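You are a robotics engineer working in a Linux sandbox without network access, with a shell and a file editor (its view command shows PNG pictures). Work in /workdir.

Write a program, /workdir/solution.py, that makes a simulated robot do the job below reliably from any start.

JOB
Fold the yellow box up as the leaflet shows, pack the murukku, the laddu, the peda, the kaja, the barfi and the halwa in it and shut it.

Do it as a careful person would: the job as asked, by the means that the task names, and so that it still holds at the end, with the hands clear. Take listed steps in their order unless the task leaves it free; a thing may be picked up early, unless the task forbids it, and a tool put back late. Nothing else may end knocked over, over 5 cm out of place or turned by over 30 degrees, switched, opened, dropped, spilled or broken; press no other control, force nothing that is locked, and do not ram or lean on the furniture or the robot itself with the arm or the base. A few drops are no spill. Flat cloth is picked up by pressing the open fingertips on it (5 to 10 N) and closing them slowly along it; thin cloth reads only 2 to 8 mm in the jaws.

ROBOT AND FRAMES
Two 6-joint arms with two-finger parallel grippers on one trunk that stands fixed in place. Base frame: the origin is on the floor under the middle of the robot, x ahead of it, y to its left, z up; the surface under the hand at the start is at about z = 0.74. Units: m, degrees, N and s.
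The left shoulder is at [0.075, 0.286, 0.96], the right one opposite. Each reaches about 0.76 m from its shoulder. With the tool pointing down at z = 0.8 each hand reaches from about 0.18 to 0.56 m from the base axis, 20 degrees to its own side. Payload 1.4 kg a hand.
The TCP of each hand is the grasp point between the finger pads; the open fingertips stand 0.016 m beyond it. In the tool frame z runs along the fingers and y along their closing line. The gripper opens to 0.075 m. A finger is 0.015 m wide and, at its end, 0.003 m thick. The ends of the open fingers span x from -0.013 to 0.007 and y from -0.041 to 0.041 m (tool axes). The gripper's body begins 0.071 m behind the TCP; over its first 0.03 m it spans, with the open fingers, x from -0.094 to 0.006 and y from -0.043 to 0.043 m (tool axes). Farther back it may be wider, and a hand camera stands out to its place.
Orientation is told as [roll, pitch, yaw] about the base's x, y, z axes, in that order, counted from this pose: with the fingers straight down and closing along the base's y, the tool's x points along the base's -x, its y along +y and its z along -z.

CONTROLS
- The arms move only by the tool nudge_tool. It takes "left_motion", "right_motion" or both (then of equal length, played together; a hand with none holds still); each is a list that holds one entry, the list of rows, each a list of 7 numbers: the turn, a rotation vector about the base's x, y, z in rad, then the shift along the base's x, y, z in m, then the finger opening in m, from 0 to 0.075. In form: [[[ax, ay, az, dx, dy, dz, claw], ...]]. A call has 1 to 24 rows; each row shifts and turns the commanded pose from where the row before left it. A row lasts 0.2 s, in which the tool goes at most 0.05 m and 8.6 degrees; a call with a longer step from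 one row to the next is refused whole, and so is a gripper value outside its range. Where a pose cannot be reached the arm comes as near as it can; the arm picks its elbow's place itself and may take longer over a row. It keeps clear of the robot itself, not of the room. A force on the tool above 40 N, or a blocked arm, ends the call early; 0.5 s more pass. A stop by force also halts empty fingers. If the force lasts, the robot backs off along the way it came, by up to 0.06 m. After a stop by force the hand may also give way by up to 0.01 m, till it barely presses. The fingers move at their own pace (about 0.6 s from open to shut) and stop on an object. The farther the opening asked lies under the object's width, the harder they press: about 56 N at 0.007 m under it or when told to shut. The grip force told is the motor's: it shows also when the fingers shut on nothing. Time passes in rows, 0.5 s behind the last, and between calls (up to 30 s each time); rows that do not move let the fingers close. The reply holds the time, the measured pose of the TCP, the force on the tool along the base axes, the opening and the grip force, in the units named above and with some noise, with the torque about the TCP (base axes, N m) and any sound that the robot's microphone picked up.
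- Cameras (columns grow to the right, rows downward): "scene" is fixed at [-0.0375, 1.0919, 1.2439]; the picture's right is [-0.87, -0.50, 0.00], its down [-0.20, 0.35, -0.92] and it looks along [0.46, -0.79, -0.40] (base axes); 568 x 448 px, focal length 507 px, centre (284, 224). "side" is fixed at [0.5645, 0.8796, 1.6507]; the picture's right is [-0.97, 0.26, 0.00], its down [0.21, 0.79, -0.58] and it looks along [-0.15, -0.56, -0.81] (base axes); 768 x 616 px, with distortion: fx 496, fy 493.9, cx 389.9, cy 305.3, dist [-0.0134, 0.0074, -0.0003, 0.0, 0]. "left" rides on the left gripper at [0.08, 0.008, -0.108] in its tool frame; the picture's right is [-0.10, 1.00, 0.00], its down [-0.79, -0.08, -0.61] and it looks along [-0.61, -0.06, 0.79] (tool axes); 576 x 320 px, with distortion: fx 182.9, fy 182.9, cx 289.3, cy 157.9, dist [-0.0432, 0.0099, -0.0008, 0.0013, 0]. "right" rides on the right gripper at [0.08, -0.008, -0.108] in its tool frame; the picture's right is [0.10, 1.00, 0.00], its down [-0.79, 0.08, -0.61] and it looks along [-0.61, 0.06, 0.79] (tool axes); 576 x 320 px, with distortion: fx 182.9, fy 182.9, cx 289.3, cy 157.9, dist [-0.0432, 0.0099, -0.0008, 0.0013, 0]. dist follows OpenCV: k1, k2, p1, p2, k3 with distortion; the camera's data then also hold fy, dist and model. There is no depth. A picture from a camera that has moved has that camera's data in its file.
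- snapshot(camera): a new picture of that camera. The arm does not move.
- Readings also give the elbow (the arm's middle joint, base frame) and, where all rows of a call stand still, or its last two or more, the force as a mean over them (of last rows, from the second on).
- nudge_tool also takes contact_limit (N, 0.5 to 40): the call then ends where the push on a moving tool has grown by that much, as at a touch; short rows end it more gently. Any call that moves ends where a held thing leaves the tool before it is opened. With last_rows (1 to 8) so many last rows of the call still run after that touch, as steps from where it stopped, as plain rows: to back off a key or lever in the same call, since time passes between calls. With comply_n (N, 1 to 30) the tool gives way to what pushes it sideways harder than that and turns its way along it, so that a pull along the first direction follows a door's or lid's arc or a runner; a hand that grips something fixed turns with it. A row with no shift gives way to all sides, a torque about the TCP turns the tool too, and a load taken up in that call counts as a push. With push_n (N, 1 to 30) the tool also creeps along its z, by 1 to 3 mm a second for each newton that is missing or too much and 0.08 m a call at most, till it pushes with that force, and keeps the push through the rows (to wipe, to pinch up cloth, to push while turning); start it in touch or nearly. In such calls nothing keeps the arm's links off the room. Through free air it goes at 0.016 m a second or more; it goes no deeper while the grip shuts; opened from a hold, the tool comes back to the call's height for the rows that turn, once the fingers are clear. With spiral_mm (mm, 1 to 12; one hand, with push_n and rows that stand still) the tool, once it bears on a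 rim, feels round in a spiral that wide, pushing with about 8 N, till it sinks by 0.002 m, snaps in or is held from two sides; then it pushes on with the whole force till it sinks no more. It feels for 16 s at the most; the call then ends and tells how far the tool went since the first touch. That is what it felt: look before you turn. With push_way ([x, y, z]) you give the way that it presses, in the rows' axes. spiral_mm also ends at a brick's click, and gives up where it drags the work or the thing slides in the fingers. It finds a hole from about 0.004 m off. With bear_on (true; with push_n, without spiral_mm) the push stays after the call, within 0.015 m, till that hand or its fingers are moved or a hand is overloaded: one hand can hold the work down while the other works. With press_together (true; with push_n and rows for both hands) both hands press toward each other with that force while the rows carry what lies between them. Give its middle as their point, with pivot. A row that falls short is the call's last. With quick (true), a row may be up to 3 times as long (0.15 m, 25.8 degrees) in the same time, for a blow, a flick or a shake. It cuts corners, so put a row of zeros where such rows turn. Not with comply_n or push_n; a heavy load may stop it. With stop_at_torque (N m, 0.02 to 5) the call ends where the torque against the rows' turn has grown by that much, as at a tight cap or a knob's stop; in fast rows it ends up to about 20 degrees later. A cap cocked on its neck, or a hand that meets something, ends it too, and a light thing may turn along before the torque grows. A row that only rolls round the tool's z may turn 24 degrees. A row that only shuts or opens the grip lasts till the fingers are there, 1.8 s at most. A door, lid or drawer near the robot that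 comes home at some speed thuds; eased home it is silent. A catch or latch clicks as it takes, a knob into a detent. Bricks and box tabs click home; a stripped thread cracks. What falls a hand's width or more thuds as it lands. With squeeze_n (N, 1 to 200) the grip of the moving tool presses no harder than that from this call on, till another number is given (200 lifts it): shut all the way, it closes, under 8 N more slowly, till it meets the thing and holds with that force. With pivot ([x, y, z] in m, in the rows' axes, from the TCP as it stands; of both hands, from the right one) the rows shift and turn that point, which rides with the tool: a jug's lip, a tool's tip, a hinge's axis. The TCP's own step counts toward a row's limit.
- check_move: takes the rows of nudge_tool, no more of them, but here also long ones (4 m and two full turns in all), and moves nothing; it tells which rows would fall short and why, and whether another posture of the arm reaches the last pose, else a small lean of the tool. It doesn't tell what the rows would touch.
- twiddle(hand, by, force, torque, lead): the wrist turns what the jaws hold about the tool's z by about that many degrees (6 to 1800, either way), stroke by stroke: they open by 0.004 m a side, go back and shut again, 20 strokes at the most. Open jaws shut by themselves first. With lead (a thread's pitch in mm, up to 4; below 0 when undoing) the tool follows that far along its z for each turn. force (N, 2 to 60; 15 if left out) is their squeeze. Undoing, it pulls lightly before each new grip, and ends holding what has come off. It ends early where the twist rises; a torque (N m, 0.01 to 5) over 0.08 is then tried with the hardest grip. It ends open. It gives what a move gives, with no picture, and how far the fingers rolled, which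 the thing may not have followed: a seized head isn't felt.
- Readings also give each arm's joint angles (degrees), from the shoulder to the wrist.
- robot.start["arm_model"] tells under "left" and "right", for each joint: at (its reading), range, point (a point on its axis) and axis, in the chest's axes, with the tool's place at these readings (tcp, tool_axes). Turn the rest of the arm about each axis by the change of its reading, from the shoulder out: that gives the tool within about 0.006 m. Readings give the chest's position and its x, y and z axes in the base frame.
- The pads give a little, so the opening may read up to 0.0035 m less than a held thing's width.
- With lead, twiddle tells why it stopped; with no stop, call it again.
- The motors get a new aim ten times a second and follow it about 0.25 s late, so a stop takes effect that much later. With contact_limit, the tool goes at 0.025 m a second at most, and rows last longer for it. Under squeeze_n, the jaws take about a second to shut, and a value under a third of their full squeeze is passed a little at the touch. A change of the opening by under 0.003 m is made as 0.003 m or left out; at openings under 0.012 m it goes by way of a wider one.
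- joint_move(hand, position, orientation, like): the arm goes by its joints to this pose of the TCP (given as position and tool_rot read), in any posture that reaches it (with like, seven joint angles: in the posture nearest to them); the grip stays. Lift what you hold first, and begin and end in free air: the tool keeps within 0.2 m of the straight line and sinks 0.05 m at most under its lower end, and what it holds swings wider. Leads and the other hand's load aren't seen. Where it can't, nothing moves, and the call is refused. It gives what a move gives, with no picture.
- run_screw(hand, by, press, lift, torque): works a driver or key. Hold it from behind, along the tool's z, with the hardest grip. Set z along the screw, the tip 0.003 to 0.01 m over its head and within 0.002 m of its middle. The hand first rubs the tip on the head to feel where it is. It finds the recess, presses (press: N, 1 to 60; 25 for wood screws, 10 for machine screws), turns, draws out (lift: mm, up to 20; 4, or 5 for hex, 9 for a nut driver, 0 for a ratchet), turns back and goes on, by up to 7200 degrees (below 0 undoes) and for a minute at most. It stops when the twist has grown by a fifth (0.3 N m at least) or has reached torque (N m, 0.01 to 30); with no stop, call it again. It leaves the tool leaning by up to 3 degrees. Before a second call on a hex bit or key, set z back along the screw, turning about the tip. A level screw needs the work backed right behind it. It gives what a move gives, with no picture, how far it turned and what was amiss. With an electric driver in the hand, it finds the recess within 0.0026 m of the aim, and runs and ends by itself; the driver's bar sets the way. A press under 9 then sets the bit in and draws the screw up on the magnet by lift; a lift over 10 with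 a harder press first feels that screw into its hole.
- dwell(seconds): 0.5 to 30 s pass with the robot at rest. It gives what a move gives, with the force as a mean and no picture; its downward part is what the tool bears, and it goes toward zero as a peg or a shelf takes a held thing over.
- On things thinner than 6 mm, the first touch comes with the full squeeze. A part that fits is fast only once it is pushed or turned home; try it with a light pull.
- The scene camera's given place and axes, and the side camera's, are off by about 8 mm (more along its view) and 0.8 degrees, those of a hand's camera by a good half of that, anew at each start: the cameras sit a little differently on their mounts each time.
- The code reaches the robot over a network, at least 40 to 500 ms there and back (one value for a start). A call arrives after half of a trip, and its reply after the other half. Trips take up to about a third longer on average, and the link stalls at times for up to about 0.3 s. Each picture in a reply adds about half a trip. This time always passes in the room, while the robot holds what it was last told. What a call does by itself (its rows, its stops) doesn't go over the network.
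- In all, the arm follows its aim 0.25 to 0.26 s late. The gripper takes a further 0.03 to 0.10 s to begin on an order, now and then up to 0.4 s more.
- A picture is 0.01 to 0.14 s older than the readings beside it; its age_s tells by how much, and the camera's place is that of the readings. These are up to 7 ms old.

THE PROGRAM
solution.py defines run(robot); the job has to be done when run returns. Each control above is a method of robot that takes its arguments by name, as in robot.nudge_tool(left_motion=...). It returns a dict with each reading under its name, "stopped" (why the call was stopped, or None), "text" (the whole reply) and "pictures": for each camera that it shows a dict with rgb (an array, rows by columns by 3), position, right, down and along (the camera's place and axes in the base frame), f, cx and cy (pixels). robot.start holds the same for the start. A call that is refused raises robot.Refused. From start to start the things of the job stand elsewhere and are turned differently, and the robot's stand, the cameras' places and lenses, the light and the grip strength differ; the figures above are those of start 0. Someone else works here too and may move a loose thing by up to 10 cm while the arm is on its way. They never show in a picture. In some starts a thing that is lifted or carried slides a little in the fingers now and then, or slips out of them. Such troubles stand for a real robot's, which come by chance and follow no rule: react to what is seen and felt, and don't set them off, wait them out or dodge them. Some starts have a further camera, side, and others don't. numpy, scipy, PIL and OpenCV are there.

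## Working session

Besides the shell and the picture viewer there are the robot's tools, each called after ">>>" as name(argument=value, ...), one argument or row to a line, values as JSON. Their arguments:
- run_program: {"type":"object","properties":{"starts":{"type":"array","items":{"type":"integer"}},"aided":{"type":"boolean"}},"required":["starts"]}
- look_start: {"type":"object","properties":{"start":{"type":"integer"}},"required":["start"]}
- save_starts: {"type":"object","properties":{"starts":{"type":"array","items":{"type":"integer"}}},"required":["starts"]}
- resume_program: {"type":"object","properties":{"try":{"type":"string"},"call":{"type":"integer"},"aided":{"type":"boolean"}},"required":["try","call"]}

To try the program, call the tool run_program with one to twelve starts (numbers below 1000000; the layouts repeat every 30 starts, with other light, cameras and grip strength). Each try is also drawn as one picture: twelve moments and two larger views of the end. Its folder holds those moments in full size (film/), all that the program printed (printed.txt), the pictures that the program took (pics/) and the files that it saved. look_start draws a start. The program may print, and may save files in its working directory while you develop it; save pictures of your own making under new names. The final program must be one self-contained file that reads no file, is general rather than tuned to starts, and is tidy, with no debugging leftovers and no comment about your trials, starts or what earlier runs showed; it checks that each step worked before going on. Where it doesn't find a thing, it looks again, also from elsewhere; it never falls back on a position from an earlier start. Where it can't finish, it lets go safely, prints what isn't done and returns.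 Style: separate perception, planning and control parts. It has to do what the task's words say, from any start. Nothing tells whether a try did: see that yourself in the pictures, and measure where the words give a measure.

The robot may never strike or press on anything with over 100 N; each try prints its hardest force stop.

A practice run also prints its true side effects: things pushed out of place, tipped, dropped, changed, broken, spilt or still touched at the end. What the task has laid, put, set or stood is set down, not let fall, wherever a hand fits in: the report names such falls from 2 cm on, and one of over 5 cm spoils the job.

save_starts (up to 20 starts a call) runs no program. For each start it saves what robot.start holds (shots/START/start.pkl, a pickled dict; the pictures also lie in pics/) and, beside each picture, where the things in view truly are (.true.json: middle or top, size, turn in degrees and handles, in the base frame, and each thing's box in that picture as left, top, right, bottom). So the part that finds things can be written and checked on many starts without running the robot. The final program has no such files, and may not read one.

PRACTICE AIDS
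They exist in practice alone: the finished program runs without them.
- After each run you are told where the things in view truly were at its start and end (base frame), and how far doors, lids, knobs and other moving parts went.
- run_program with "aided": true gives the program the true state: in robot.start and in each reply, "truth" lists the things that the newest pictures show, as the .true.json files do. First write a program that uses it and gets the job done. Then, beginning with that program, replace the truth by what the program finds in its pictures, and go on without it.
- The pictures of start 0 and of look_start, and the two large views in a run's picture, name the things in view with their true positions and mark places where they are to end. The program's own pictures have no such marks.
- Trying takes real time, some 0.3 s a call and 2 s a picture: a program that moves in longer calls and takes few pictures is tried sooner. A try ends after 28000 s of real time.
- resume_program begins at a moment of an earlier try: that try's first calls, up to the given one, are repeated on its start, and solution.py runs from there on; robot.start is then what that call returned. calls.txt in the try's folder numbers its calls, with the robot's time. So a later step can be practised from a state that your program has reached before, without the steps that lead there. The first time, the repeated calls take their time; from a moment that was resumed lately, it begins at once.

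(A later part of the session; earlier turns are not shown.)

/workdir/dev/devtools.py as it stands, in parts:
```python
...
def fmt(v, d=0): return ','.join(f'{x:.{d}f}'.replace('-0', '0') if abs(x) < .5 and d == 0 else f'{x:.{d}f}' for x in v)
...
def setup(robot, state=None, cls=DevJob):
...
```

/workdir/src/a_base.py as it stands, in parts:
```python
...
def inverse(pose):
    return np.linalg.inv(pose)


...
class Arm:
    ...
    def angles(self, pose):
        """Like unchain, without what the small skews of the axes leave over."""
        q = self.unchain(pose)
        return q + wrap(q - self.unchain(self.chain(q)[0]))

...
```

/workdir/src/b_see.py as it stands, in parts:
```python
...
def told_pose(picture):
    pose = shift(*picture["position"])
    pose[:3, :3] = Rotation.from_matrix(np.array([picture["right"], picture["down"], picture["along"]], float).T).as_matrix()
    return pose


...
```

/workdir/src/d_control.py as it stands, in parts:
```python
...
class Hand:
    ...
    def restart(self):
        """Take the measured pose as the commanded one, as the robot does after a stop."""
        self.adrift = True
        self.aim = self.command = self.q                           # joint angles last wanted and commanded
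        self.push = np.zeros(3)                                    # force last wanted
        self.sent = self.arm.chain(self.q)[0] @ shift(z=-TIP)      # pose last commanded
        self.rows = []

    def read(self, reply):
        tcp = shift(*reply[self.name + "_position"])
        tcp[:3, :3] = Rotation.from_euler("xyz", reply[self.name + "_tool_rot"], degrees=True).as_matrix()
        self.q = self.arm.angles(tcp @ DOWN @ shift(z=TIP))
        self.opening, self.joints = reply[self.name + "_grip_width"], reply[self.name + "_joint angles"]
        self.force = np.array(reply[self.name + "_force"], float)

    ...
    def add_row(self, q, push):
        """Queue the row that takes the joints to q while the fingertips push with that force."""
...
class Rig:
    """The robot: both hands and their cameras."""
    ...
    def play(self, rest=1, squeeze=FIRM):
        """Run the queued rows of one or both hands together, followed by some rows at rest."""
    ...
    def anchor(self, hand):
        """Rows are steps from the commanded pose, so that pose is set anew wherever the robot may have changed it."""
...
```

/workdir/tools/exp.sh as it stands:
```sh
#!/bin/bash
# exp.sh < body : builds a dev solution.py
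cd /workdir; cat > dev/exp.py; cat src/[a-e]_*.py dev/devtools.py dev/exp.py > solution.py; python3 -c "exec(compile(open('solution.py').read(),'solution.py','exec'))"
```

```bash
cd /workdir && sed -n 1,260p src/c_steps.py
```

```text
# A push on a flap: the poses, the way of the push, the force that goes with it besides, and the openings.
Stroke = collections.namedtuple("Stroke", "poses ways forces grips")

FRONT = ("front wall", "wall top", "inner wall")
FRONT_EARS = ("left front ear", "right front ear")
HOLD, PIN = 15.0, 18.0      # N with which one hand holds the floor down, and against a hard push
SIDE_KEYS = [0, 0, 0, 0, 14, 35, 60, 90, 115, 140]      # the angles of a side at which the hands' room is checked
# Keys of the front wall's way up and over the ears; see front_stroke.
ROLL = [(85, 8, 7, 1, 1, 0, 0, 0), (90, 14, 13, 1, 1.5, 0, 0, 0), (90, 50, 13, 1, 2, 0, 0.04, 0), (88, 78, 13, 0.5, 0, 2, 0.06, 0),
        (88, 90, 30, 0.5, 0, 2, 0.048, 0), (89, 90, 57, 0, 0, 2, 0.033, 0)]
# Once the wall top is creased it no longer takes the front wall along, so the near finger has to push that upright.
ROLL_CREASED = [(70, 76, 26, 0, 0.5, 0.5, 0.064, 18), (88, 72, 22, -2.5, 0, 1, 0.042, 18), (88, 90, 30, -2, 0, 2, 0.042, 4), ROLL[-1]]
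BITE = np.r_[0.064, 0.064, 0.026, np.zeros(7), 0.026, 0.026]                # the openings along the path of a bite
# The tuck flap's way in: the angles of lid and flap, mm from the flap's hinge, the share of the lean, N ahead and N down.
TUCK = np.array([(48, 49, 25, 1.0, 0.0, 0.0), (58, 54, 25, 1.0, 0.0, 0.0), (66, 64, 25, 1.0, 0.0, 1.0), (67, 90, 25, 1.0, 2.5, 1.0),
                 (68.5, 116, 25, 1.0, 4.5, 1.0), (73, 116, 25, 1.0, 4.0, 4.0), (77, 112, 23, 0.95, 3.0, 5.0),
                 (81, 104, 12, 0.35, 1.5, 5.5), (87, 45, 2, 0.0, 0.0, 6.0), (90, 0, 5, -0.1, 0.0, 7.0)])
SLOTS = np.array([(u, v) for u in (-0.028, 0.042) for v in (-0.054, 0.0, 0.054)])   # places for sweets in the box


def sprung(angle):
    """The angle to which a hinge springs back from a fold."""
    return 0.6 * (angle - 12.0)


def rocking(box, name, along):
    """Shut fingers that stand on the table lift a flat side's edge with one corner and turn the other one, below it, to it.

    At first they overhang the edge a little, so that it doesn't bear on their very tips.
    """
    side = side_of(name)
    axes = box.pose @ leaning(np.array([0.0, 17.0, 17.0]), side * np.array([3.0, 3.0, -4.0]), -side * np.array([8.0, 8.0, -6.0]))
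    return placed(axes, apply(box.frame(name, 0.0), [0.0555, -side * along, -CARD / 2]) + bulge(axes, -Z) * Z)


def side_stroke(box, name, axes, first, last):
    """Shut fingers press against a side's free edge and take it from one angle to another."""
    angles = np.arange(first, last + 0.5)
    flap, depth = box.frame(name, angles), np.interp(first, (4, 17, 45, 60), (0.003, 0.015, 0.015, 0.009))
    points = (apply(flap, [0.0515, 0.0, -CARD / 2]) + (inverse(box.pose) @ axes)[..., 0, 3:] * box.pose[:3, 0]
              - depth * np.where(angles[:, None] < 90, Z, flap[:, :3, 0]))
    inward = np.interp(angles, (10, 25, 50, 80, 100), (13.0, 10.5, 4.0, 2.0, 0.5))
    ways = flap[:, :3, 2] * np.minimum(1.0, (angles - first) / (12 + 0.6 * first))[:, None]
    poses = placed(axes, points + 0.004 * box.frame(name, 0.0)[:3, 0] + bulge(axes, -Z) * Z)
    return Stroke(poses, ways, -inward[:, None] * flap[:, :3, 0], 0.0 * angles)


def ear_angles(box, name, last):
    return np.r_[np.arange(box.angles[name] - 16.0, last - 2.0, 4.0), last]


def ear_stroke(box, name, axes, angles):
    """Shut fingers sweep an ear round, low down at first."""
    flap = box.frame(name, angles)
    ways, heights = flap[:, :3, 2], np.interp(angles, (5, 100), (0.009, 0.026)) * np.sign(flap[0, 2, 1])
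    points = (flap @ shift(np.interp(angles, (40, 90), (0.053, 0.044)), heights, -CARD / 2))[:, :3, 3]
    poses = placed(axes, points - np.maximum(bulge(axes, ways), bulge(axes, ways, 0.022)) * ways * [1, 1, 0])
    return Stroke(poses, ways, 0.0 * ways, 0.0 * angles)


def jam_risk(box, name, poses, angles):
    """An ear jams if the fingers bear on its top edge early on, which tips the side in, or close to its hinge."""
    heights = (poses[..., 2, 3] - TABLE_Z - 0.052) / poses[..., 2, 2]
    corners = apply(inverse(box.frame(name, angles)) @ poses, finger_corners(heights))
    lead, angles = bearing(corners[..., 0], corners[..., 2] + CARD / 2), angles[:, None]
    risks = np.clip(0.5 + lead / 8.0, 0.0, 1.0) * np.maximum(3.4 - norm(corners[..., ::2]) / 0.01, 0.0) * np.interp(angles, (100, 140), (1.0, 0.2))
    return (risks + 3.0 * (lead > -1.0) * (np.abs(angles - 20.0) < 20.0)).max((-2, -1))


def front_stroke(box, axes, keys, depth):
    """The far finger takes the inner wall's free edge along.

    Each key holds the angles of the front wall, the wall top and the inner wall, the force along the card,
    the shares of the push that go across the card and straight down, the opening and the hand's lean.
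    """
    totals = np.array(keys)[:, :3].sum(1)
    angles = np.arange(totals[0], totals[-1] + 0.5)
    *folds, inward, normal, down, grips, lean = (np.interp(angles, totals, column) for column in zip(*keys))
    flap = box.folded(dict(zip(FRONT, folds))).frame("inner wall")
    across, tilt = (inverse(box.pose) @ axes)[..., 1, 3:], box.pose @ turn(-Y, lean)
    axes = tilt @ inverse(box.pose) @ axes
    points = (apply(flap, [0.05, 0.0, -CARD / 2]) + 0.003 * (np.abs(across) > 0.036) * flap[:, :3, 0] + across * box.pose[:3, 1]
              - depth * np.where(angles[:, None] < 90, Z, flap[:, :3, 0])
              - (grips / 2 + np.interp(angles, (170, 190), (0.004, 0.0)))[:, None] * tilt[:, :3, 0])
    return Stroke(placed(axes, points + bulge(axes, -Z) * Z), normal[:, None] * flap[:, :3, 2] - down[:, None] * Z,
                  -inward[:, None] * flap[:, :3, 0], grips)


def front_keys(box):
    """The keys of the front wall's whole way from where it stands."""
    wall, top, inner = (box.angles[name] for name in FRONT)
    if top > 35.0:
        inner = min(inner, 160.0 - wall - top)
        return [(wall, top, inner, 0, 0, 0, 0, 0), (wall + 5, top + 5, inner, 0, 1, 0, 0, 0)] + ROLL_CREASED
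    flat = wall + top + inner < 60.0
    keys = [(wall, top, inner, 7 * flat, 0, 0, 0, 0), (wall + 20, top + 7, inner + 7, 4 * flat, 1, 0, 0, 0)]
    return keys + [key for key in ROLL if sum(key[:3]) > sum(keys[1][:3]) + 5.0 and key[1] > top]


def front_pinches(box):
    """Poses of jaws that hold the finished front wall from above."""
    spots = [(r, t) for r in (0.027, 0.033) for t in np.linspace(-0.072, 0.072, 13)]
    return box.frame("front wall", 90.0) @ shift(z=0.0034) @ pinch_poses(spots, 180.0 + np.arange(-56, 57, 7))


def lid_course(box, totals):
    """How the back wall and the lid share these angles when they are first lifted."""
    lid = np.interp(totals, (30.0, 101.0, 140.0), (7.0, 10.0, 49.0))
    return box.folded({"back wall": totals - lid, "lid": lid})


def lid_stroke(box, axes, side, totals):
    """Shut fingers that reach under a wing take the lid through these angles."""
    lid = lid_course(box, totals).frame("lid")
    poses = placed(axes, apply(lid, [0.085, 0.135 * side, -0.008]) + 0.033 * axes[..., :3, 2])
    return Stroke(poses, lid[:, :3, 2], np.zeros((len(totals), 3)), 0.0 * totals)


def bites(box, name, spots, slants, last):
    """Paths on which wide jaws take a flap of the lid askew, shut on it, twist it and let it go, and their costs."""
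    first, rest = box.angles[name], sprung(last)
    paths, costs, pinches = [], [], pinch_poses([(0.016, t) for t in spots], 180.0 + slants)
    pinches = pinches[pinches[:, 0, 0] + pinches[:, 0, 2] < -0.1]     # the fingers' slanted edges stay off the lid
    ends, askew = np.r_[1.0, np.zeros(10), 1.0], np.r_[np.ones(3), np.zeros(9)]
    for skew in np.unique(np.maximum(np.array([25.0, 35.0, 45.0, 55.0]) - first, 0.0)):
        angles = np.r_[[first + skew] * 3, np.linspace(first + skew, last, 5), (last + rest) / 2, [rest] * 3]
        depth = 0.043 * (np.cos(np.radians(skew)) - 1.0)
        aside = (0.043 * np.sin(np.radians(skew)) + (0.016 + depth) * np.tan(np.radians(skew))) / 2
        paths.append(box.frame(name, angles) @ shift(depth * askew + 0.032 * ends, 0.0, -aside * askew) @ pinches[:, None] @ shift(z=-0.018 * ends))
        costs.append((skew / 70.0) ** 2 + 0.5 * (1.0 + pinches[:, 0, 2]))
    return np.concatenate(paths), np.concatenate(costs)


def wing_stroke(box, side, first, last):
    """Shut fingers press a wing in and go down with the lid, their lean changing from the first to the last.

    They tow the box a little, which pulls the back wall upright. Gives the stroke and the box as it goes.
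    """
    wing, inward = ("left" if side > 0 else "right") + " wing", -side * box.pose[:3, 1]
    totals = np.linspace(box.angles["back wall"] + box.angles["lid"], 156.0, 16)[[0, 0, 0, *range(16)]]
    shares = [(totals[0], box.angles["lid"])] + [key for key in ((95.0, 33.0), (131.0, 41.0), (181.0, 90.0)) if key[0] > totals[0] + 10.0]
    lid = np.interp(totals, *zip(*shares))
    course = box.folded({"back wall": totals - lid, "lid": lid, "left wing": 100.0, "right wing": 100.0})
    drive = (-np.outer(np.interp(totals, (57.0, 95.0, 131.0), (0.0, 1.2, 1.4)), Z)
             - np.outer(np.interp(totals, (57.0, 85.0, 131.0), (0.0, 0.35, 0.1)), box.pose[:3, 0]))
    share = np.r_[0.0, 0.0, 0.5, np.ones(16)]
    axes = box.pose @ leaning(first + (last - first) * np.interp(totals, (57.0, 130.0), (0.0, 1.0)),
                              -side * np.interp(totals, (50.0, 85.0, 130.0), (8.0, 17.0, 22.0)))
    flap = course.frame(wing, box.angles[wing] * (1.0 - share) + 100.0 * share)
    gap = np.interp(totals, (98.0, 124.0), (0.004, -0.0005)) + np.r_[0.018, np.zeros(18)]
    tow = np.interp(totals, (85.0, 150.0), (0.0, 0.014))
    points = (apply(flap, [0.043, -side * 0.105, -CARD / 2]) - np.outer(gap, inward) - np.outer(tow - tow[0], box.pose[:3, 0])
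              - 0.019 * np.where(share[:, None] > 0.0, flap[:, :3, 0], course.frame("lid")[:, :3, 2]))
    return Stroke(placed(axes, points), share[:, None] * inward, drive, 0.0 * share), course


def tuck_stroke(box, ahead, left, yaw, across):
    """The near finger pushes the tuck flap in; then the hand turns upright, so that the far one pushes the lid down."""
    lid, tuck, reach, lean, push, press = TUCK.T
    high, low = max(58.0 - box.angles["lid"], 0.0), np.clip(box.angles["lid"] - 67.0, 0.0, 10.0)
    lid = lid + np.r_[-high, low * np.array([0.5, 1.0, 0.7, 0.3]), np.zeros(5)]
    flap = box.folded({"back wall": 90.0, "lid": lid, "tuck flap": tuck}).frame("tuck flap")
    axes = box.pose @ leaning(ahead * lean, left, yaw)
    points = (flap @ shift(reach / 1000, across, -CARD / 2))[..., :3, 3] - 0.018 * np.sign(yaw)[..., None] * axes[..., :3, 1]
    return Stroke(placed(axes, points), None, np.outer(push, box.pose[:3, 0]) - np.outer(press, Z), np.full(len(lid), 0.036))


def sweet_blocks(sweets, without=()):
    return [Block(pose, np.multiply(SWEETS[name], [-0.45, -0.45, 0.0]), np.multiply(SWEETS[name], [0.45, 0.45, 1.0]))
            for name, pose in sweets.items() if name not in without]


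def free_spots(packed):
    """The places in the box that the packed sweets leave free, moved aside where one of them lies in the way."""
    taken = np.reshape([pose[:2, 3] for pose in packed.values()], (-1, 2))
    spots = np.delete(SLOTS, linear_sum_assignment(cdist(taken, SLOTS))[1], 0)
    for _ in range(30):
        apart = spots[:, None] - np.r_[spots, taken]
        spots = spots + 0.4 * (unit(apart) * np.maximum(0.052 - norm(apart), 0.0)[..., None]).sum(1)
        spots = np.clip(spots, (-0.04, -0.06), (0.046, 0.06))
    return np.c_[spots, np.full(len(spots), CARD)]


def transfers(hand, name, pose, spots, blocks):
    """Options to take a sweet to one of the spots, with the number of the spot for each."""
    length, width, height = SWEETS[name]
    radial, *onward = (bearing(*(point[:2] - hand.arm.points[0, :2])) for point in [pose[:3, 3], *spots])
    own = bearing(*pose[:2, 0])
    heading, ahead, left = grid(radial + np.arange(-60, 61, 20) if name in ROUND else own + np.arange(0, 360, 90),
                                (0, 12, 22, 30, 37, 44, 51), (-30, -20, -10, 0, 10, 20, 30))
    axes = turn(Z, heading) @ leaning(ahead, left)
    depths = np.minimum((height / 2 - 0.003 - bulge(axes, -Z) - (width / 2 + 0.004) * np.abs(axes[:, 2, 1:2])) / -axes[:, 2, 2:3], 0.01)
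    grasps = placed(axes, apply(pose, [0.0, 0.0, height / 2]) + depths * axes[:, :3, 2])
    costs = ahead / 150 + np.abs(left) / 15 + 1.5 * (name == "kaja") * (np.abs(wrap(heading - own, 180.0)) > 45.0)
    takes = Options(hand, shift(z=np.array([0.08, 0.03, 0.0])) @ grasps[:, None], costs, blocks, min(length + 0.026, WIDE), keep=24)
    take, spot, spin = (column.astype(int) for column in grid(range(24), range(len(spots)), range(-60, 61, 20)))
    take, spot, spin = (column[take < len(takes.scores)] for column in (take, spot, spin))
    moves = shift(*spots[spot].T) @ turn(Z, np.array(onward)[spot] - radial + spin) @ shift(*-pose[:3, 3])
    puts = Options(hand, moves[:, None] @ takes.paths[take], np.abs(spin) / 400 - takes.scores[take], blocks, length + 0.01, keep=len(take))
    puts.paths = np.concatenate([takes.paths[take[puts.numbers]], puts.paths], 1)
    return puts, spot[puts.numbers]


def correction(name, planned, found):
    """The small move from a sweet's planned pose to where a close look has found it, or None if a new plan is needed."""
    spin = 0.0 if name in ROUND else wrap(turn_between(planned, found)[2], 90.0 if name == "barfi" else 180.0)
    if norm((found - planned)[:3, 3]) > 0.012 or abs(spin) > 25.0:
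        return None
    return placed(turn(Z, spin / 2) @ planned, found[:3, 3]) @ inverse(planned)


def first_plan(poses, planning):
    """The first of these poses of the box for which a plan is found, and that plan."""
    for pose in poses:
        with contextlib.suppress(Failure):
            return pose, planning(pose)
    raise Failure("the hands have no room, wherever the box lies")


class Planner:
    """Chooses the hands and their paths for each step. A plan holds the working hand first, then the helping one."""

    def __init__(self, hands):
        self.hands = hands
        self.pairs = [hands, hands[::-1]]
        self.fixed, self.tray, self.tray_edge = [], [], None

    def furnish(self, tray=None, leaflet=None):
        """Take note of where the tray and the leaflet are."""
        if tray is not None:
            self.tray = [Block(tray, TRAY * [-0.51, -0.51, 0.0], TRAY * [0.51, 0.51, 1.0]), Block(tray, [-0.115, -0.07, 0.0], [0.115, 0.075, 0.04])]
            self.tray_edge = apply(tray, TRAY * [[-0.5, 0.5, 0.0], [0.5, 0.5, 0.0]]).T[:2]
        if leaflet is not None:
            self.fixed = [Block(np.eye(4), [leaflet[0] - 0.01, leaflet[1] - 0.005, 0.7], [1.0, 1.2, 1.02])]

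    def blocks(self, box=None, without=()):
        return self.fixed + self.tray + (panel_blocks(box, without) if box else [])

    def places(self, box, x, reluctance):
        """Poses for the box about this far ahead and just clear of the tray, best first. Its own pose is among them."""
        def gaps(poses):
            shape = Box(poses, box.angles if box.angles["left side"] > 60.0 else {})
            balls = np.pad(shape.edges(slice(None, None, 3))[0], ((0, 0), (0, 0), (0, 1)))
            beside = np.where(balls[..., 2] < TABLE_Z + 0.045, balls[..., 1] - np.interp(balls[..., 0], *self.tray_edge), 1.0)
            return np.min([beside] + [block.gaps(balls) for block in self.fixed], (0, 2))

        ys, rated = np.arange(0.0, 0.4, 0.004), []
        for ahead, yaw in itertools.product((0.0, -0.015, 0.015, -0.03, 0.03), (0.0, 5.0, -10.0, 10.0)):
            poses = shift(x + ahead, ys, TABLE_Z) @ turn(Z, yaw)
            rated += list(poses[gaps(poses) > 0.026][:13:6])
        rated += [box.pose] * bool(gaps(box.pose[None])[0] > 0.0)
        costs = [abs(pose[0, 3] - x) / 0.015 + abs(pose[1, 3]) / 0.03 + max(pose[1, 3] - 0.22, 0.0) / 0.012 + abs(bearing(*pose[:2, 0])) / 7.0
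                 - reluctance * (pose is box.pose) + 4.0 * self.hands[0].variety * DICE.random() for pose in rated]
        return [rated[k] for k in np.argsort(costs)[:40]]

    def views(self, box, targets, wish):
        """Poses from which the cameras see their targets. The wish gives the left hand's lean, yaw and distance."""
        ahead, left, yaw, distance = grid(*(value + step * np.arange(-2, 3) for value, step in zip(wish, (10, 10, 20))),
                                          wish[3] * np.array([1.0, 1.2, 1.4]))
        costs = ((ahead - wish[0]) ** 2 + (left - wish[1]) ** 2 + (yaw - wish[2]) ** 2 / 4) / 600 + 2.0 * distance / wish[3]
```

```bash
cd /workdir && tools/exp.sh <<'E'
def run(robot):
    job,rig=setup(robot,'094_start114/state365.pkl'); l,h=rig.hands
    l.read(robot.start); l.restart()
    A=np.array([45.,49.,51.,38.,66.,22.]); B=np.array([43.5,72.5,32.,30.,72.5,4.5]); C=np.array([43.5,69.,28.,33.,72.5,4.5])
    def go(q,pace,n=0,rest=1):
        if h.adrift: rig.anchor(h)
        k=int(np.ceil(np.abs(q-h.aim)[1:3].max()/pace))
        for s in np.linspace(h.aim,q,k+1)[1:]: h.add_row(s,np.zeros(3))
        out=f'to {q[2]:.0f}'; c=h.command
        try: Rig.play(rig,rest)
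        except Failure as e: out+=' BLOCKED'
        out+=f" lag {fmt((c-h.q)[1:4],1)} F {fmt(h.force)}"
        for k in range(n):
            r=robot.snapshot(camera='left'); h.read(r); out+=f" |{r['t']%100:.1f} {fmt((c-h.q)[1:3],1)}"
        print(out)
    go(A,3.0); go(np.r_[43.5,62,40,33,72.5,4.5],3.0)
    for e in (38,36,34,32,30,28): go(np.r_[43.5,62+(40-e)*.55,e,33,72.5,4.5],1.0,0,3)
    go(np.r_[43.5,62,40,33,72.5,4.5],2.0,10); go(np.r_[43.5,69,34,33,72.5,4.5],3.0,14,0)
E
```

```text
(no output)
```

>>> resume_program(
  try="094_start114",
  call=366,
  aided=false,
)

```text
start 114: the program crashed; ended at 694 s after 12 calls; force stops 0; side effects: none; picture: runs/097_start114/film.png
truly, at the start (base frame, m): yellow box middle [0.305, 0.247, 0.741], turned -80.0 degrees; murukku middle [0.362, 0.005, 0.753], turned -104.0 degrees; yellow box inside top [0.306, 0.248, 0.743], turned -80.0 degrees; laddu middle [0.363, -0.085, 0.761], turned -97.0 degrees; peda middle [0.448, 0.005, 0.753], turned -90.0 degrees; kaja middle [0.449, -0.085, 0.753], turned -83.0 degrees; barfi middle [0.534, 0.006, 0.753], turned -76.0 degrees; halwa middle [0.535, -0.084, 0.754], turned -69.0 degrees; yellow box right side middle [0.326, 0.127, 0.741], turned to 0.0 degrees (shut 90.0, open 0.0); yellow box right back ear middle [0.436, 0.146, 0.741], turned to 0.0 degrees (shut 90.0, open 0.0); yellow box back wall middle [0.415, 0.267, 0.741], turned to -0.0 degrees (shut 90.0, open 0.0); yellow box right front ear middle [0.215, 0.108, 0.741], turned to -0.0 degrees (shut 90.0, open 0.0); yellow box front wall middle [0.194, 0.228, 0.741], turned to -0.0 degrees (shut 90.0, open 0.0); pink tray middle [0.449, -0.04, 0.747], turned -89.0 degrees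; yellow box right lid wing middle [0.543, 0.176, 0.741], turned to 0.0 degrees (shut 90.0, open 0.0); dishcloth middle [0.356, -0.347, 0.759], its own corners [[0.314, -0.324, 0.741], [0.311, -0.403, 0.747], [0.453, -0.394, 0.742], [0.5, -0.272, 0.741]], 27% lying open
truly, at the end (base frame, m): yellow box middle [0.478, 0.201, 0.742], turned -89.0 degrees; murukku middle [0.362, 0.005, 0.753], turned -104.0 degrees; yellow box inside top [0.48, 0.201, 0.743], turned -89.0 degrees; laddu middle [0.363, -0.085, 0.761], turned -97.0 degrees; peda middle [0.448, 0.005, 0.753], turned -90.0 degrees; kaja middle [0.449, -0.085, 0.753], turned -83.0 degrees; barfi middle [0.534, 0.006, 0.753], turned -76.0 degrees; halwa middle [0.535, -0.084, 0.754], turned -69.0 degrees; yellow box inner wall middle [0.314, 0.199, 0.77], turned to 0.0 degrees (shut 90.0, open 0.0); yellow box wall top middle [0.34, 0.199, 0.761], turned to 0.0 degrees (shut 90.0, open 0.0); yellow box right side middle [0.48, 0.105, 0.767], turned to 90.5 degrees (shut 90.0, open 0.0); yellow box front wall middle [0.368, 0.199, 0.75], turned to 20.4 degrees (shut 90.0, open 0.0); yellow box right back ear middle [0.562, 0.135, 0.767], turned to 91.6 degrees (shut 90.0, open 0.0); yellow box right front ear middle [0.395, 0.133, 0.767], turned to 88.9 degrees (shut 90.0, open 0.0); yellow box left front ear middle [0.392, 0.267, 0.766], turned to 86.0 degrees (shut 90.0, open 0.0); yellow box back wall middle [0.59, 0.203, 0.742], turned to -0.0 degrees (shut 90.0, open 0.0)
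truly, parts that move: yellow box right side turns from 90 (shut) to 0 (open) degrees: 0 at the start, 0 to 90.5 on the way, 90.5 at the end; yellow box right back ear turns from 90 (shut) to 0 (open) degrees: 0 at the start, 0 to 91.6 on the way, 91.6 at the end; yellow box back wall turns from 90 (shut) to 0 (open) degrees: -0 at the start, -0 to -0 on the way, -0 at the end; yellow box right front ear turns from 90 (shut) to 0 (open) degrees: -0 at the start, -0 to 88.9 on the way, 88.9 at the end; yellow box front wall turns from 90 (shut) to 0 (open) degrees: -0 at the start, -0 to 20.4 on the way, 20.4 at the end; yellow box right lid wing turns from 90 (shut) to 0 (open) degrees: 0 at the start, 0 to 0 on the way, 0 at the end; yellow box inner wall turns from 90 (shut) to 0 (open) degrees: 0 at the start, 0 to 0 on the way, 0 at the end; yellow box wall top turns from 90 (shut) to 0 (open) degrees: 0 at the start, 0 to 0 on the way, 0 at the end
to 51 lag -1.6,0.9,-1.3 F 3,3,1
to 40 lag 1.2,-0.7,-1.2 F -3,-3,0
to 38 lag 1.9,-0.9,-0.5 F -2,-1,1
to 36 lag 1.2,0.1,-0.0 F -4,-4,-1
to 34 lag 1.3,-1.1,0.5 F -3,-3,0
to 32 lag 1.4,-0.9,0.1 F -1,-1,0
to 30 lag 1.0,-0.7,0.1 F -3,-3,0
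to 28 BLOCKED lag -1.6,-6.7,-1.3 F 3,3,1
Traceback (most recent call last):
  File "solution.py", line 2473, in run
    go(np.r_[43.5,62,40,33,72.5,4.5],2.0,10); go(np.r_[43.5,69,34,33,72.5,4.5],3.0,14,0)
    ~~^^^^^^^^^^^^^^^^^^^^^^^^^^^^^^^^^^^^^^
  File "solution.py", line 2469, in go
    r=robot.snapshot(camera='left'); h.read(r); out+=f" |{r['t']%100:.1f} {fmt((c-h.q)[1:3],1)}"
                                     ~~~~~~^^^
  File "solution.py", line 1444, in read
    tcp = shift(*reply[self.name + "_position"])
                 ~~~~~^^^^^^^^^^^^^^^^^^^^^^^^^
KeyError: 'right_position'
```

```bash
cd /workdir && tools/exp.sh <<'E'
def run(robot):
    job,rig=setup(robot,'094_start114/state365.pkl'); l,h=rig.hands
    l.read(robot.start); l.restart()
    A=np.array([45.,49.,51.,38.,66.,22.])
    def go(q,pace,n=0,rest=1):
        if h.adrift: rig.anchor(h)
        k=int(np.ceil(np.abs(q-h.aim)[1:3].max()/pace))
        for s in np.linspace(h.aim,q,k+1)[1:]: h.add_row(s,np.zeros(3))
        out=f'to {q[2]:.0f}'; c=h.command
        try: Rig.play(rig,rest)
        except Failure as e: out+=' BLOCKED'
        out+=f" lag {fmt((c-h.q)[1:4],1)} F {fmt(h.force)}"
        for k in range(n):
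            r=robot.snapshot(camera='right'); q=h.arm.angles(told_pose(r['pictures']['right'])@inverse(h.arm.eye)); out+=f" |{fmt((c-q)[1:3],1)}"
            time.sleep(0.08)
        print(out)
    go(A,3.0); go(np.r_[43.5,62,40,33,72.5,4.5],3.0,10,0)
    for e in (35,32,30,29): go(np.r_[43.5,62+(40-e)*.55,e,33,72.5,4.5],1.0,16,0)
    print(robot.dwell(seconds=0.5)['t'])
E
```

```text
(no output)
```

>>> resume_program(
  try="094_start114",
  call=366,
  aided=false,
)

```text
start 114: the program ran to its end; ended at 697 s after 81 calls; force stops 0; side effects: none; picture: runs/098_start114/film.png
truly, at the start (base frame, m): yellow box middle [0.305, 0.247, 0.741], turned -80.0 degrees; murukku middle [0.362, 0.005, 0.753], turned -104.0 degrees; yellow box inside top [0.306, 0.248, 0.743], turned -80.0 degrees; laddu middle [0.363, -0.085, 0.761], turned -97.0 degrees; peda middle [0.448, 0.005, 0.753], turned -90.0 degrees; kaja middle [0.449, -0.085, 0.753], turned -83.0 degrees; barfi middle [0.534, 0.006, 0.753], turned -76.0 degrees; halwa middle [0.535, -0.084, 0.754], turned -69.0 degrees; yellow box right side middle [0.326, 0.127, 0.741], turned to 0.0 degrees (shut 90.0, open 0.0); yellow box right back ear middle [0.436, 0.146, 0.741], turned to 0.0 degrees (shut 90.0, open 0.0); yellow box back wall middle [0.415, 0.267, 0.741], turned to -0.0 degrees (shut 90.0, open 0.0); yellow box right front ear middle [0.215, 0.108, 0.741], turned to -0.0 degrees (shut 90.0, open 0.0); yellow box front wall middle [0.194, 0.228, 0.741], turned to -0.0 degrees (shut 90.0, open 0.0); pink tray middle [0.449, -0.04, 0.747], turned -89.0 degrees; yellow box right lid wing middle [0.543, 0.176, 0.741], turned to 0.0 degrees (shut 90.0, open 0.0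); dishcloth middle [0.356, -0.347, 0.759], its own corners [[0.314, -0.324, 0.741], [0.311, -0.403, 0.747], [0.453, -0.394, 0.742], [0.5, -0.272, 0.741]], 27% lying open
truly, at the end (base frame, m): yellow box middle [0.478, 0.201, 0.742], turned -89.0 degrees; murukku middle [0.362, 0.005, 0.753], turned -104.0 degrees; yellow box inside top [0.48, 0.201, 0.743], turned -89.0 degrees; laddu middle [0.363, -0.085, 0.761], turned -97.0 degrees; peda middle [0.448, 0.005, 0.753], turned -90.0 degrees; kaja middle [0.449, -0.085, 0.753], turned -83.0 degrees; barfi middle [0.534, 0.006, 0.753], turned -76.0 degrees; halwa middle [0.535, -0.084, 0.754], turned -69.0 degrees; yellow box inner wall middle [0.314, 0.199, 0.77], turned to 0.0 degrees (shut 90.0, open 0.0); yellow box wall top middle [0.34, 0.199, 0.761], turned to 0.0 degrees (shut 90.0, open 0.0); yellow box right side middle [0.48, 0.105, 0.767], turned to 90.5 degrees (shut 90.0, open 0.0); yellow box right back ear middle [0.562, 0.135, 0.767], turned to 91.6 degrees (shut 90.0, open 0.0); yellow box front wall middle [0.368, 0.199, 0.75], turned to 20.4 degrees (shut 90.0, open 0.0); yellow box left front ear middle [0.392, 0.267, 0.766], turned to 86.0 degrees (shut 90.0, open 0.0); yellow box right front ear middle [0.395, 0.133, 0.767], turned to 88.9 degrees (shut 90.0, open 0.0); yellow box left back ear middle [0.563, 0.27, 0.766], turned to 85.3 degrees (shut 90.0, open 0.0)
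truly, parts that move: yellow box right side turns from 90 (shut) to 0 (open) degrees: 0 at the start, 0 to 90.5 on the way, 90.5 at the end; yellow box right back ear turns from 90 (shut) to 0 (open) degrees: 0 at the start, 0 to 91.6 on the way, 91.6 at the end; yellow box back wall turns from 90 (shut) to 0 (open) degrees: -0 at the start, -0 to -0 on the way, -0 at the end; yellow box right front ear turns from 90 (shut) to 0 (open) degrees: -0 at the start, -0 to 88.9 on the way, 88.9 at the end; yellow box front wall turns from 90 (shut) to 0 (open) degrees: -0 at the start, -0 to 20.4 on the way, 20.4 at the end; yellow box right lid wing turns from 90 (shut) to 0 (open) degrees: 0 at the start, 0 to 0 on the way, 0 at the end; yellow box inner wall turns from 90 (shut) to 0 (open) degrees: 0 at the start, 0 to 0 on the way, 0 at the end; yellow box wall top turns from 90 (shut) to 0 (open) degrees: 0 at the start, 0 to 0 on the way, 0 at the end
to 51 lag -1.6,0.9,-1.3 F 3,3,1
to 40 lag 1.3,-1.6,-1.1 F -4,-3,-1 |1.5,-1.9 |1.4,-0.9 |1.4,-0.9 |1.4,-1.0 |1.4,-0.9 |1.4,-0.9 |1.4,-0.9 |1.4,-0.9 |1.4,-0.9 |1.4,-0.9
to 35 lag 0.4,0.2,-0.4 F -1,-1,0 |0.2,0.5 |0.3,0.1 |0.1,0.3 |0.1,0.3 |0.2,0.2 |0.2,0.2 |0.2,0.2 |0.2,0.3 |0.2,0.3 |0.2,0.3 |0.2,0.3 |0.2,0.3 |0.2,0.2 |0.2,0.2 |0.2,0.2 |0.2,0.2
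to 32 lag 1.3,-0.6,0.2 F -2,-1,0 |1.7,-1.1 |1.7,-1.1 |1.6,-1.0 |1.6,-1.0 |1.6,-1.0 |1.6,-1.0 |1.7,-1.1 |1.7,-1.1 |1.7,-1.1 |1.7,-1.1 |1.7,-1.2 |1.7,-1.2 |1.7,-1.2 |1.7,-1.2 |1.6,-1.0 |1.6,-1.0
to 30 lag -0.1,-0.3,-0.8 F -3,-2,-1 |0.2,-1.5 |0.2,-1.5 |0.2,-1.5 |0.2,-1.5 |0.3,-1.5 |0.3,-1.5 |0.3,-1.5 |0.3,-1.5 |0.3,-1.5 |0.2,-1.5 |0.2,-1.5 |0.2,-1.5 |0.2,-1.5 |0.2,-1.5 |0.2,-1.5 |0.2,-1.5
to 29 lag 1.3,-3.9,0.3 F -9,-7,-2 |1.2,-3.5 |1.3,-3.7 |1.2,-3.5 |1.2,-3.6 |1.2,-3.6 |1.3,-3.6 |1.3,-3.6 |1.3,-3.6 |1.3,-3.6 |1.3,-3.6 |1.2,-3.5 |1.2,-3.5 |1.2,-3.5 |1.2,-3.6 |1.2,-3.6 |1.2,-3.6
697.1
```

```bash
cd /workdir && sed -n 330,520p src/d_control.py
```

```text
        helper.to(hold, force=-PIN * Z, rows=len(worker.rows)).to(force=forces[0] * [-0.65, -0.65, 0.0] - PIN * Z, rows=6)
        worker.to(force=forces[0] + down, rows=6)
        rig.play()
        slid = out @ (seat[:3, 3] - worker.tip()) - 0.003
        if slid > 0.022:
            break
        if slid > 0.003 and first < 30.0:
            box, path, poses[:] = box.at(shift(*(-slid * out)) @ box.pose), shift(*(-slid * out)) @ path, shift(*(-slid * out)) @ poses
        if flat:
            worker.to(force=forces[0] + down / 2).to(path[2], force=worker.push, rows=7).to(path[3], force=forces[0] + down / 5, rows=7)
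            worker.to(poses[13], force=forces[13] + 6.5 * ways[13], rows=5)
        # An arm that still pushes hard at the end of a call may count as blocked, so the first call takes the side well up.
        reached = follow(rig, worker, stroke, 7.0 if flat else 5.5, *((9.0, 0.011) if last < 90.0 else (7.0, 0.014)), int(42.0 - first))
        if first + reached > 128.0:
            crease_side(rig, box, name, worker, stroke, bend)
        for k in range(reached, max(0, int(80.0 - first)), -14):
            worker.to(poses[k])
        worker.to(placed(poses[0], [*(poses[0, :2, 3] + 0.016 * out[:2]), max(worker.goal()[2, 3], worker.tip()[2])]), rows=5)
        helper.to(force=-HOLD * Z, rows=4)
        rig.play()
        if not first + 3.0 < sprung(first + reached) < 69.0:
            break
        first = sprung(first + reached)
    worker.rise(0.04)
    let_go(rig, helper)


def fold_ear(rig, box, name, last, plan):
    (worker, path), (helper, (hold,)) = plan.items()
    hold_down(rig, helper, hold)
    worker.to(path[0], step=0.012)
    reached = follow(rig, worker, ear_stroke(box, name, path, ear_angles(box, name, last)), 1.5, 2.5, 0.022)
    for k in np.linspace(reached, max(0, reached - 20), 5).astype(int):
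        worker.to(path[k])
    worker.rise(0.065)
    rig.play()
    let_go(rig, helper)


def take_card(rig, hand, pinch, squeeze=FIRM):
    hand.to(pinch, step=0.012).to(rows=1).to(grip=0.0, rows=6)
    rig.play(squeeze=squeeze)
    if not hand.holding():
        raise Failure("the jaws have missed the card")


def tip_over(rig, plan):
    (hand, path), = plan.items()
    take_card(rig, hand, path[0], 25.0)
    for pose in path:
        hand.to(pose, force=-6.0 * Z, rows=2)
    rig.play(squeeze=25.0)
    for pose in path[-2::-1]:
        hand.to(pose, force=-4.0 * Z)
    hand.to(rows=3).to(grip=0.034, rows=3).back_off()
    rig.play(squeeze=25.0)


def roll_front(rig, box, plan):
    """Raise the front wall by its free edge, roll that over the ears and pinch it home."""
    (worker, path), (helper, (hold,)) = plan.items()
    depth = min(0.108 * np.sin(np.radians(box.angles["front wall"])), 0.016)
    poses, _, forces, grips = stroke = front_stroke(box, path[0], front_keys(box), depth)
    aside = shift(*(-0.012 * box.pose[:3, 0])) @ poses[0]
    hold_down(rig, helper, hold)
    worker.to(aside, grips[0], step=0.01).to(rows=1).to(poses[0], force=forces[0] / 2, rows=2).to(force=forces[0], rows=3)
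    helper.to(force=forces[0] * [-0.4, -0.4, 0.0] - HOLD * Z, rows=len(worker.rows))
    rig.play()
    if follow(rig, worker, stroke, 2.0, 8.0, 0.015) > len(poses) - 25:
        pinch_home(rig, box, worker)
    else:
        worker.to(rows=2).rise(TABLE_Z + 0.13 - worker.goal()[2, 3])
    helper.to(force=-HOLD * Z, rows=4)
    rig.play()
    let_go(rig, helper)


def pinch_home(rig, box, hand):
    """Squeeze the two walls together and rock them, which lifts the tabs over the floor. Then stroke them down into their slots."""
    upright = inverse(box.pose) @ hand.goal()

    def at(u, lean):
        return box.pose @ placed(turn(-Y, lean) @ upright, [u, upright[1, 3], 0.011])

    for ahead, firm, light in ((8.0, 50.0, 10.0), (12.0, 60.0, 15.0), (12.0, 60.0, 18.0)):
        hand.to(at(-0.077, 0.0), 0.03, -4.0 * Z, rows=4).to(force=-4.0 * Z, rows=2).to(at(-0.081, 0.0), 0.0, -2.0 * Z, rows=5)
        rig.push_on(3, 16.0)
        for u, lean, squeeze, push in ((-0.081, ahead, 30.0, 0.0), (-0.083, 0.0, firm, 0.0), (-0.083, -6.0, firm, 0.0), (-0.083, -2.0, light, light + 8.0)):
            if rig.clicks < 2:
                hand.to(at(u, lean), force=-push * Z, rows=5)
                rig.push_on(2, squeeze)
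        if rig.clicks > 1:
            break
    hand.to(at(-0.083, 0.0), force=hand.push / 3, rows=2).to(grip=0.016, rows=3).to(grip=0.06, rows=4).rise(0.07)


def lift_lid(rig, box, plan, blocks):
    """Draw the box to its pose, tilt it, put a finger under a wing and swing the lid up with the back wall."""
    (worker, path), (helper, (pinch, flat, raised)) = plan.items()
    take_card(rig, helper, pinch)
    helper.to(flat, step=0.015).to(raised, rows=5)
    rig.play()
    rig.bring({worker: path[0]}, blocks)
    worker.to(path[1], step=0.012)
    rig.play()
    helper.to(tilted(box.pose, -3.0) @ inverse(box.pose) @ flat, force=-3.0 * Z, rows=6)
    rig.play()
    stroke = lid_stroke(box, path[1], worker.side, np.arange(23.0, 133.5))
    for k in range(follow(rig, worker, stroke, 2.5, 4.0, 0.045), 10, -8):
        worker.to(stroke.poses[k])
    worker.back_off()
    rig.play()
    helper.to(flat, rows=4).to(grip=0.04, rows=3).back_off()
    rig.play()


def bite(rig, plan):
    for part in (range(1, 2), range(2, 4), range(4, 8), range(8, 12)):
        for (hand, path), k in itertools.product(plan.items(), part):
            hand.to(path[k], BITE[k], rows=4)
        rig.play(2, 35.0)


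def crease_tuck(rig, plan):
    (worker, path), (helper, (_, pinch)) = plan.items()
    take_card(rig, helper, pinch)
    bite(rig, {worker: path})
    helper.to(grip=0.04, rows=3).back_off()
    rig.play()


def pick(rig, hand, path):
    above, near, take = path
    hand.to(near).to(take, step=0.008).to(rows=1).to(grip=0.0, rows=2)
    rig.play(squeeze=GENTLE)
    hand.to(above, step=0.015)
    rig.play(squeeze=GENTLE)


def put(rig, hand, path):
    above, near, place = path
    hand.to(near, step=0.018).to(shift(z=-0.001) @ place, step=0.008)
    rig.play(squeeze=GENTLE)
    hand.to(grip=min(hand.opening + 0.012, WIDE), rows=2).to(above, step=0.015)
    rig.play(squeeze=GENTLE)


def lower_lid(rig, box, plan):
    """Squeeze the wings in between two fingertips and swing the lid down until they stick inside the sides."""
    strokes, squeeze = {hand: wing_stroke(box, hand.side, 0.0, 0.0)[0] for hand in plan}, 5.5
    for part in ([0, 1], [2], [3], [3], [4, 5, 6, 7], [8, 9, 10], [11, 12, 13], [14, 15], [16, 17, 18]):
        for (hand, path), k in itertools.product(plan.items(), part):
            hand.to(path[k], force=strokes[hand].forces[k] + squeeze * strokes[hand].ways[k], rows=3)
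        rig.tag = f'{part[-1]} s{squeeze:.1f}'  # DEV
        rig.play()
        if part[-1] > 2:
            short = sum(strokes[hand].ways[-1] @ (path[part[-1], :3, 3] - hand.tip()) for hand, path in plan.items())
            squeeze = np.clip(squeeze + 120.0 * short, 3.0, 9.0)
    for hand, path in plan.items():
        hand.to(rows=4).to(shift(*(-0.025 * strokes[hand].ways[-1])) @ path[-1], rows=3).rise(0.05)
    rig.play()


def tuck_in(rig, box, plan):
    (worker, path), (helper, (behind, stop)) = plan.items()
    ahead = box.pose[:3, 0]

    def gets_to(pose, push, press):
        worker.to(pose, force=push * ahead - press * Z, rows=3)
        helper.to(stop, force=-0.8 * push * ahead, rows=3)
        rig.push_on()
        return ahead @ ((pose - stop)[:3, 3] - worker.tip() + helper.tip()) < 0.007

    helper.to(behind, step=0.015).to(stop, rows=3)
    rig.play()
    for pose, (*_, push, press) in zip(path[1:], TUCK[1:]):
        if not gets_to(pose, push, press) and push == TUCK[:, 4].max():
            if not any(gets_to(shift(z=0.005 * more) @ pose, push + more, 0.0) for more in (1.0, 2.0, 3.0)):
                raise Failure("the tuck flap has caught on the front wall")
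    helper.to(rows=2).to(behind, rows=2).rise(0.06)
    worker.to(grip=worker.grip + 0.006, force=worker.push, rows=3).to(rows=3).rise(0.06)
    rig.play()


def press_lid(rig, plan):
    for hand, (pose,) in plan.items():
        hand.to(pose, step=0.012).to(force=-7.0 * Z, rows=4).to(force=-7.0 * Z, rows=3).to(rows=3).rise(0.06)
    rig.play()
```

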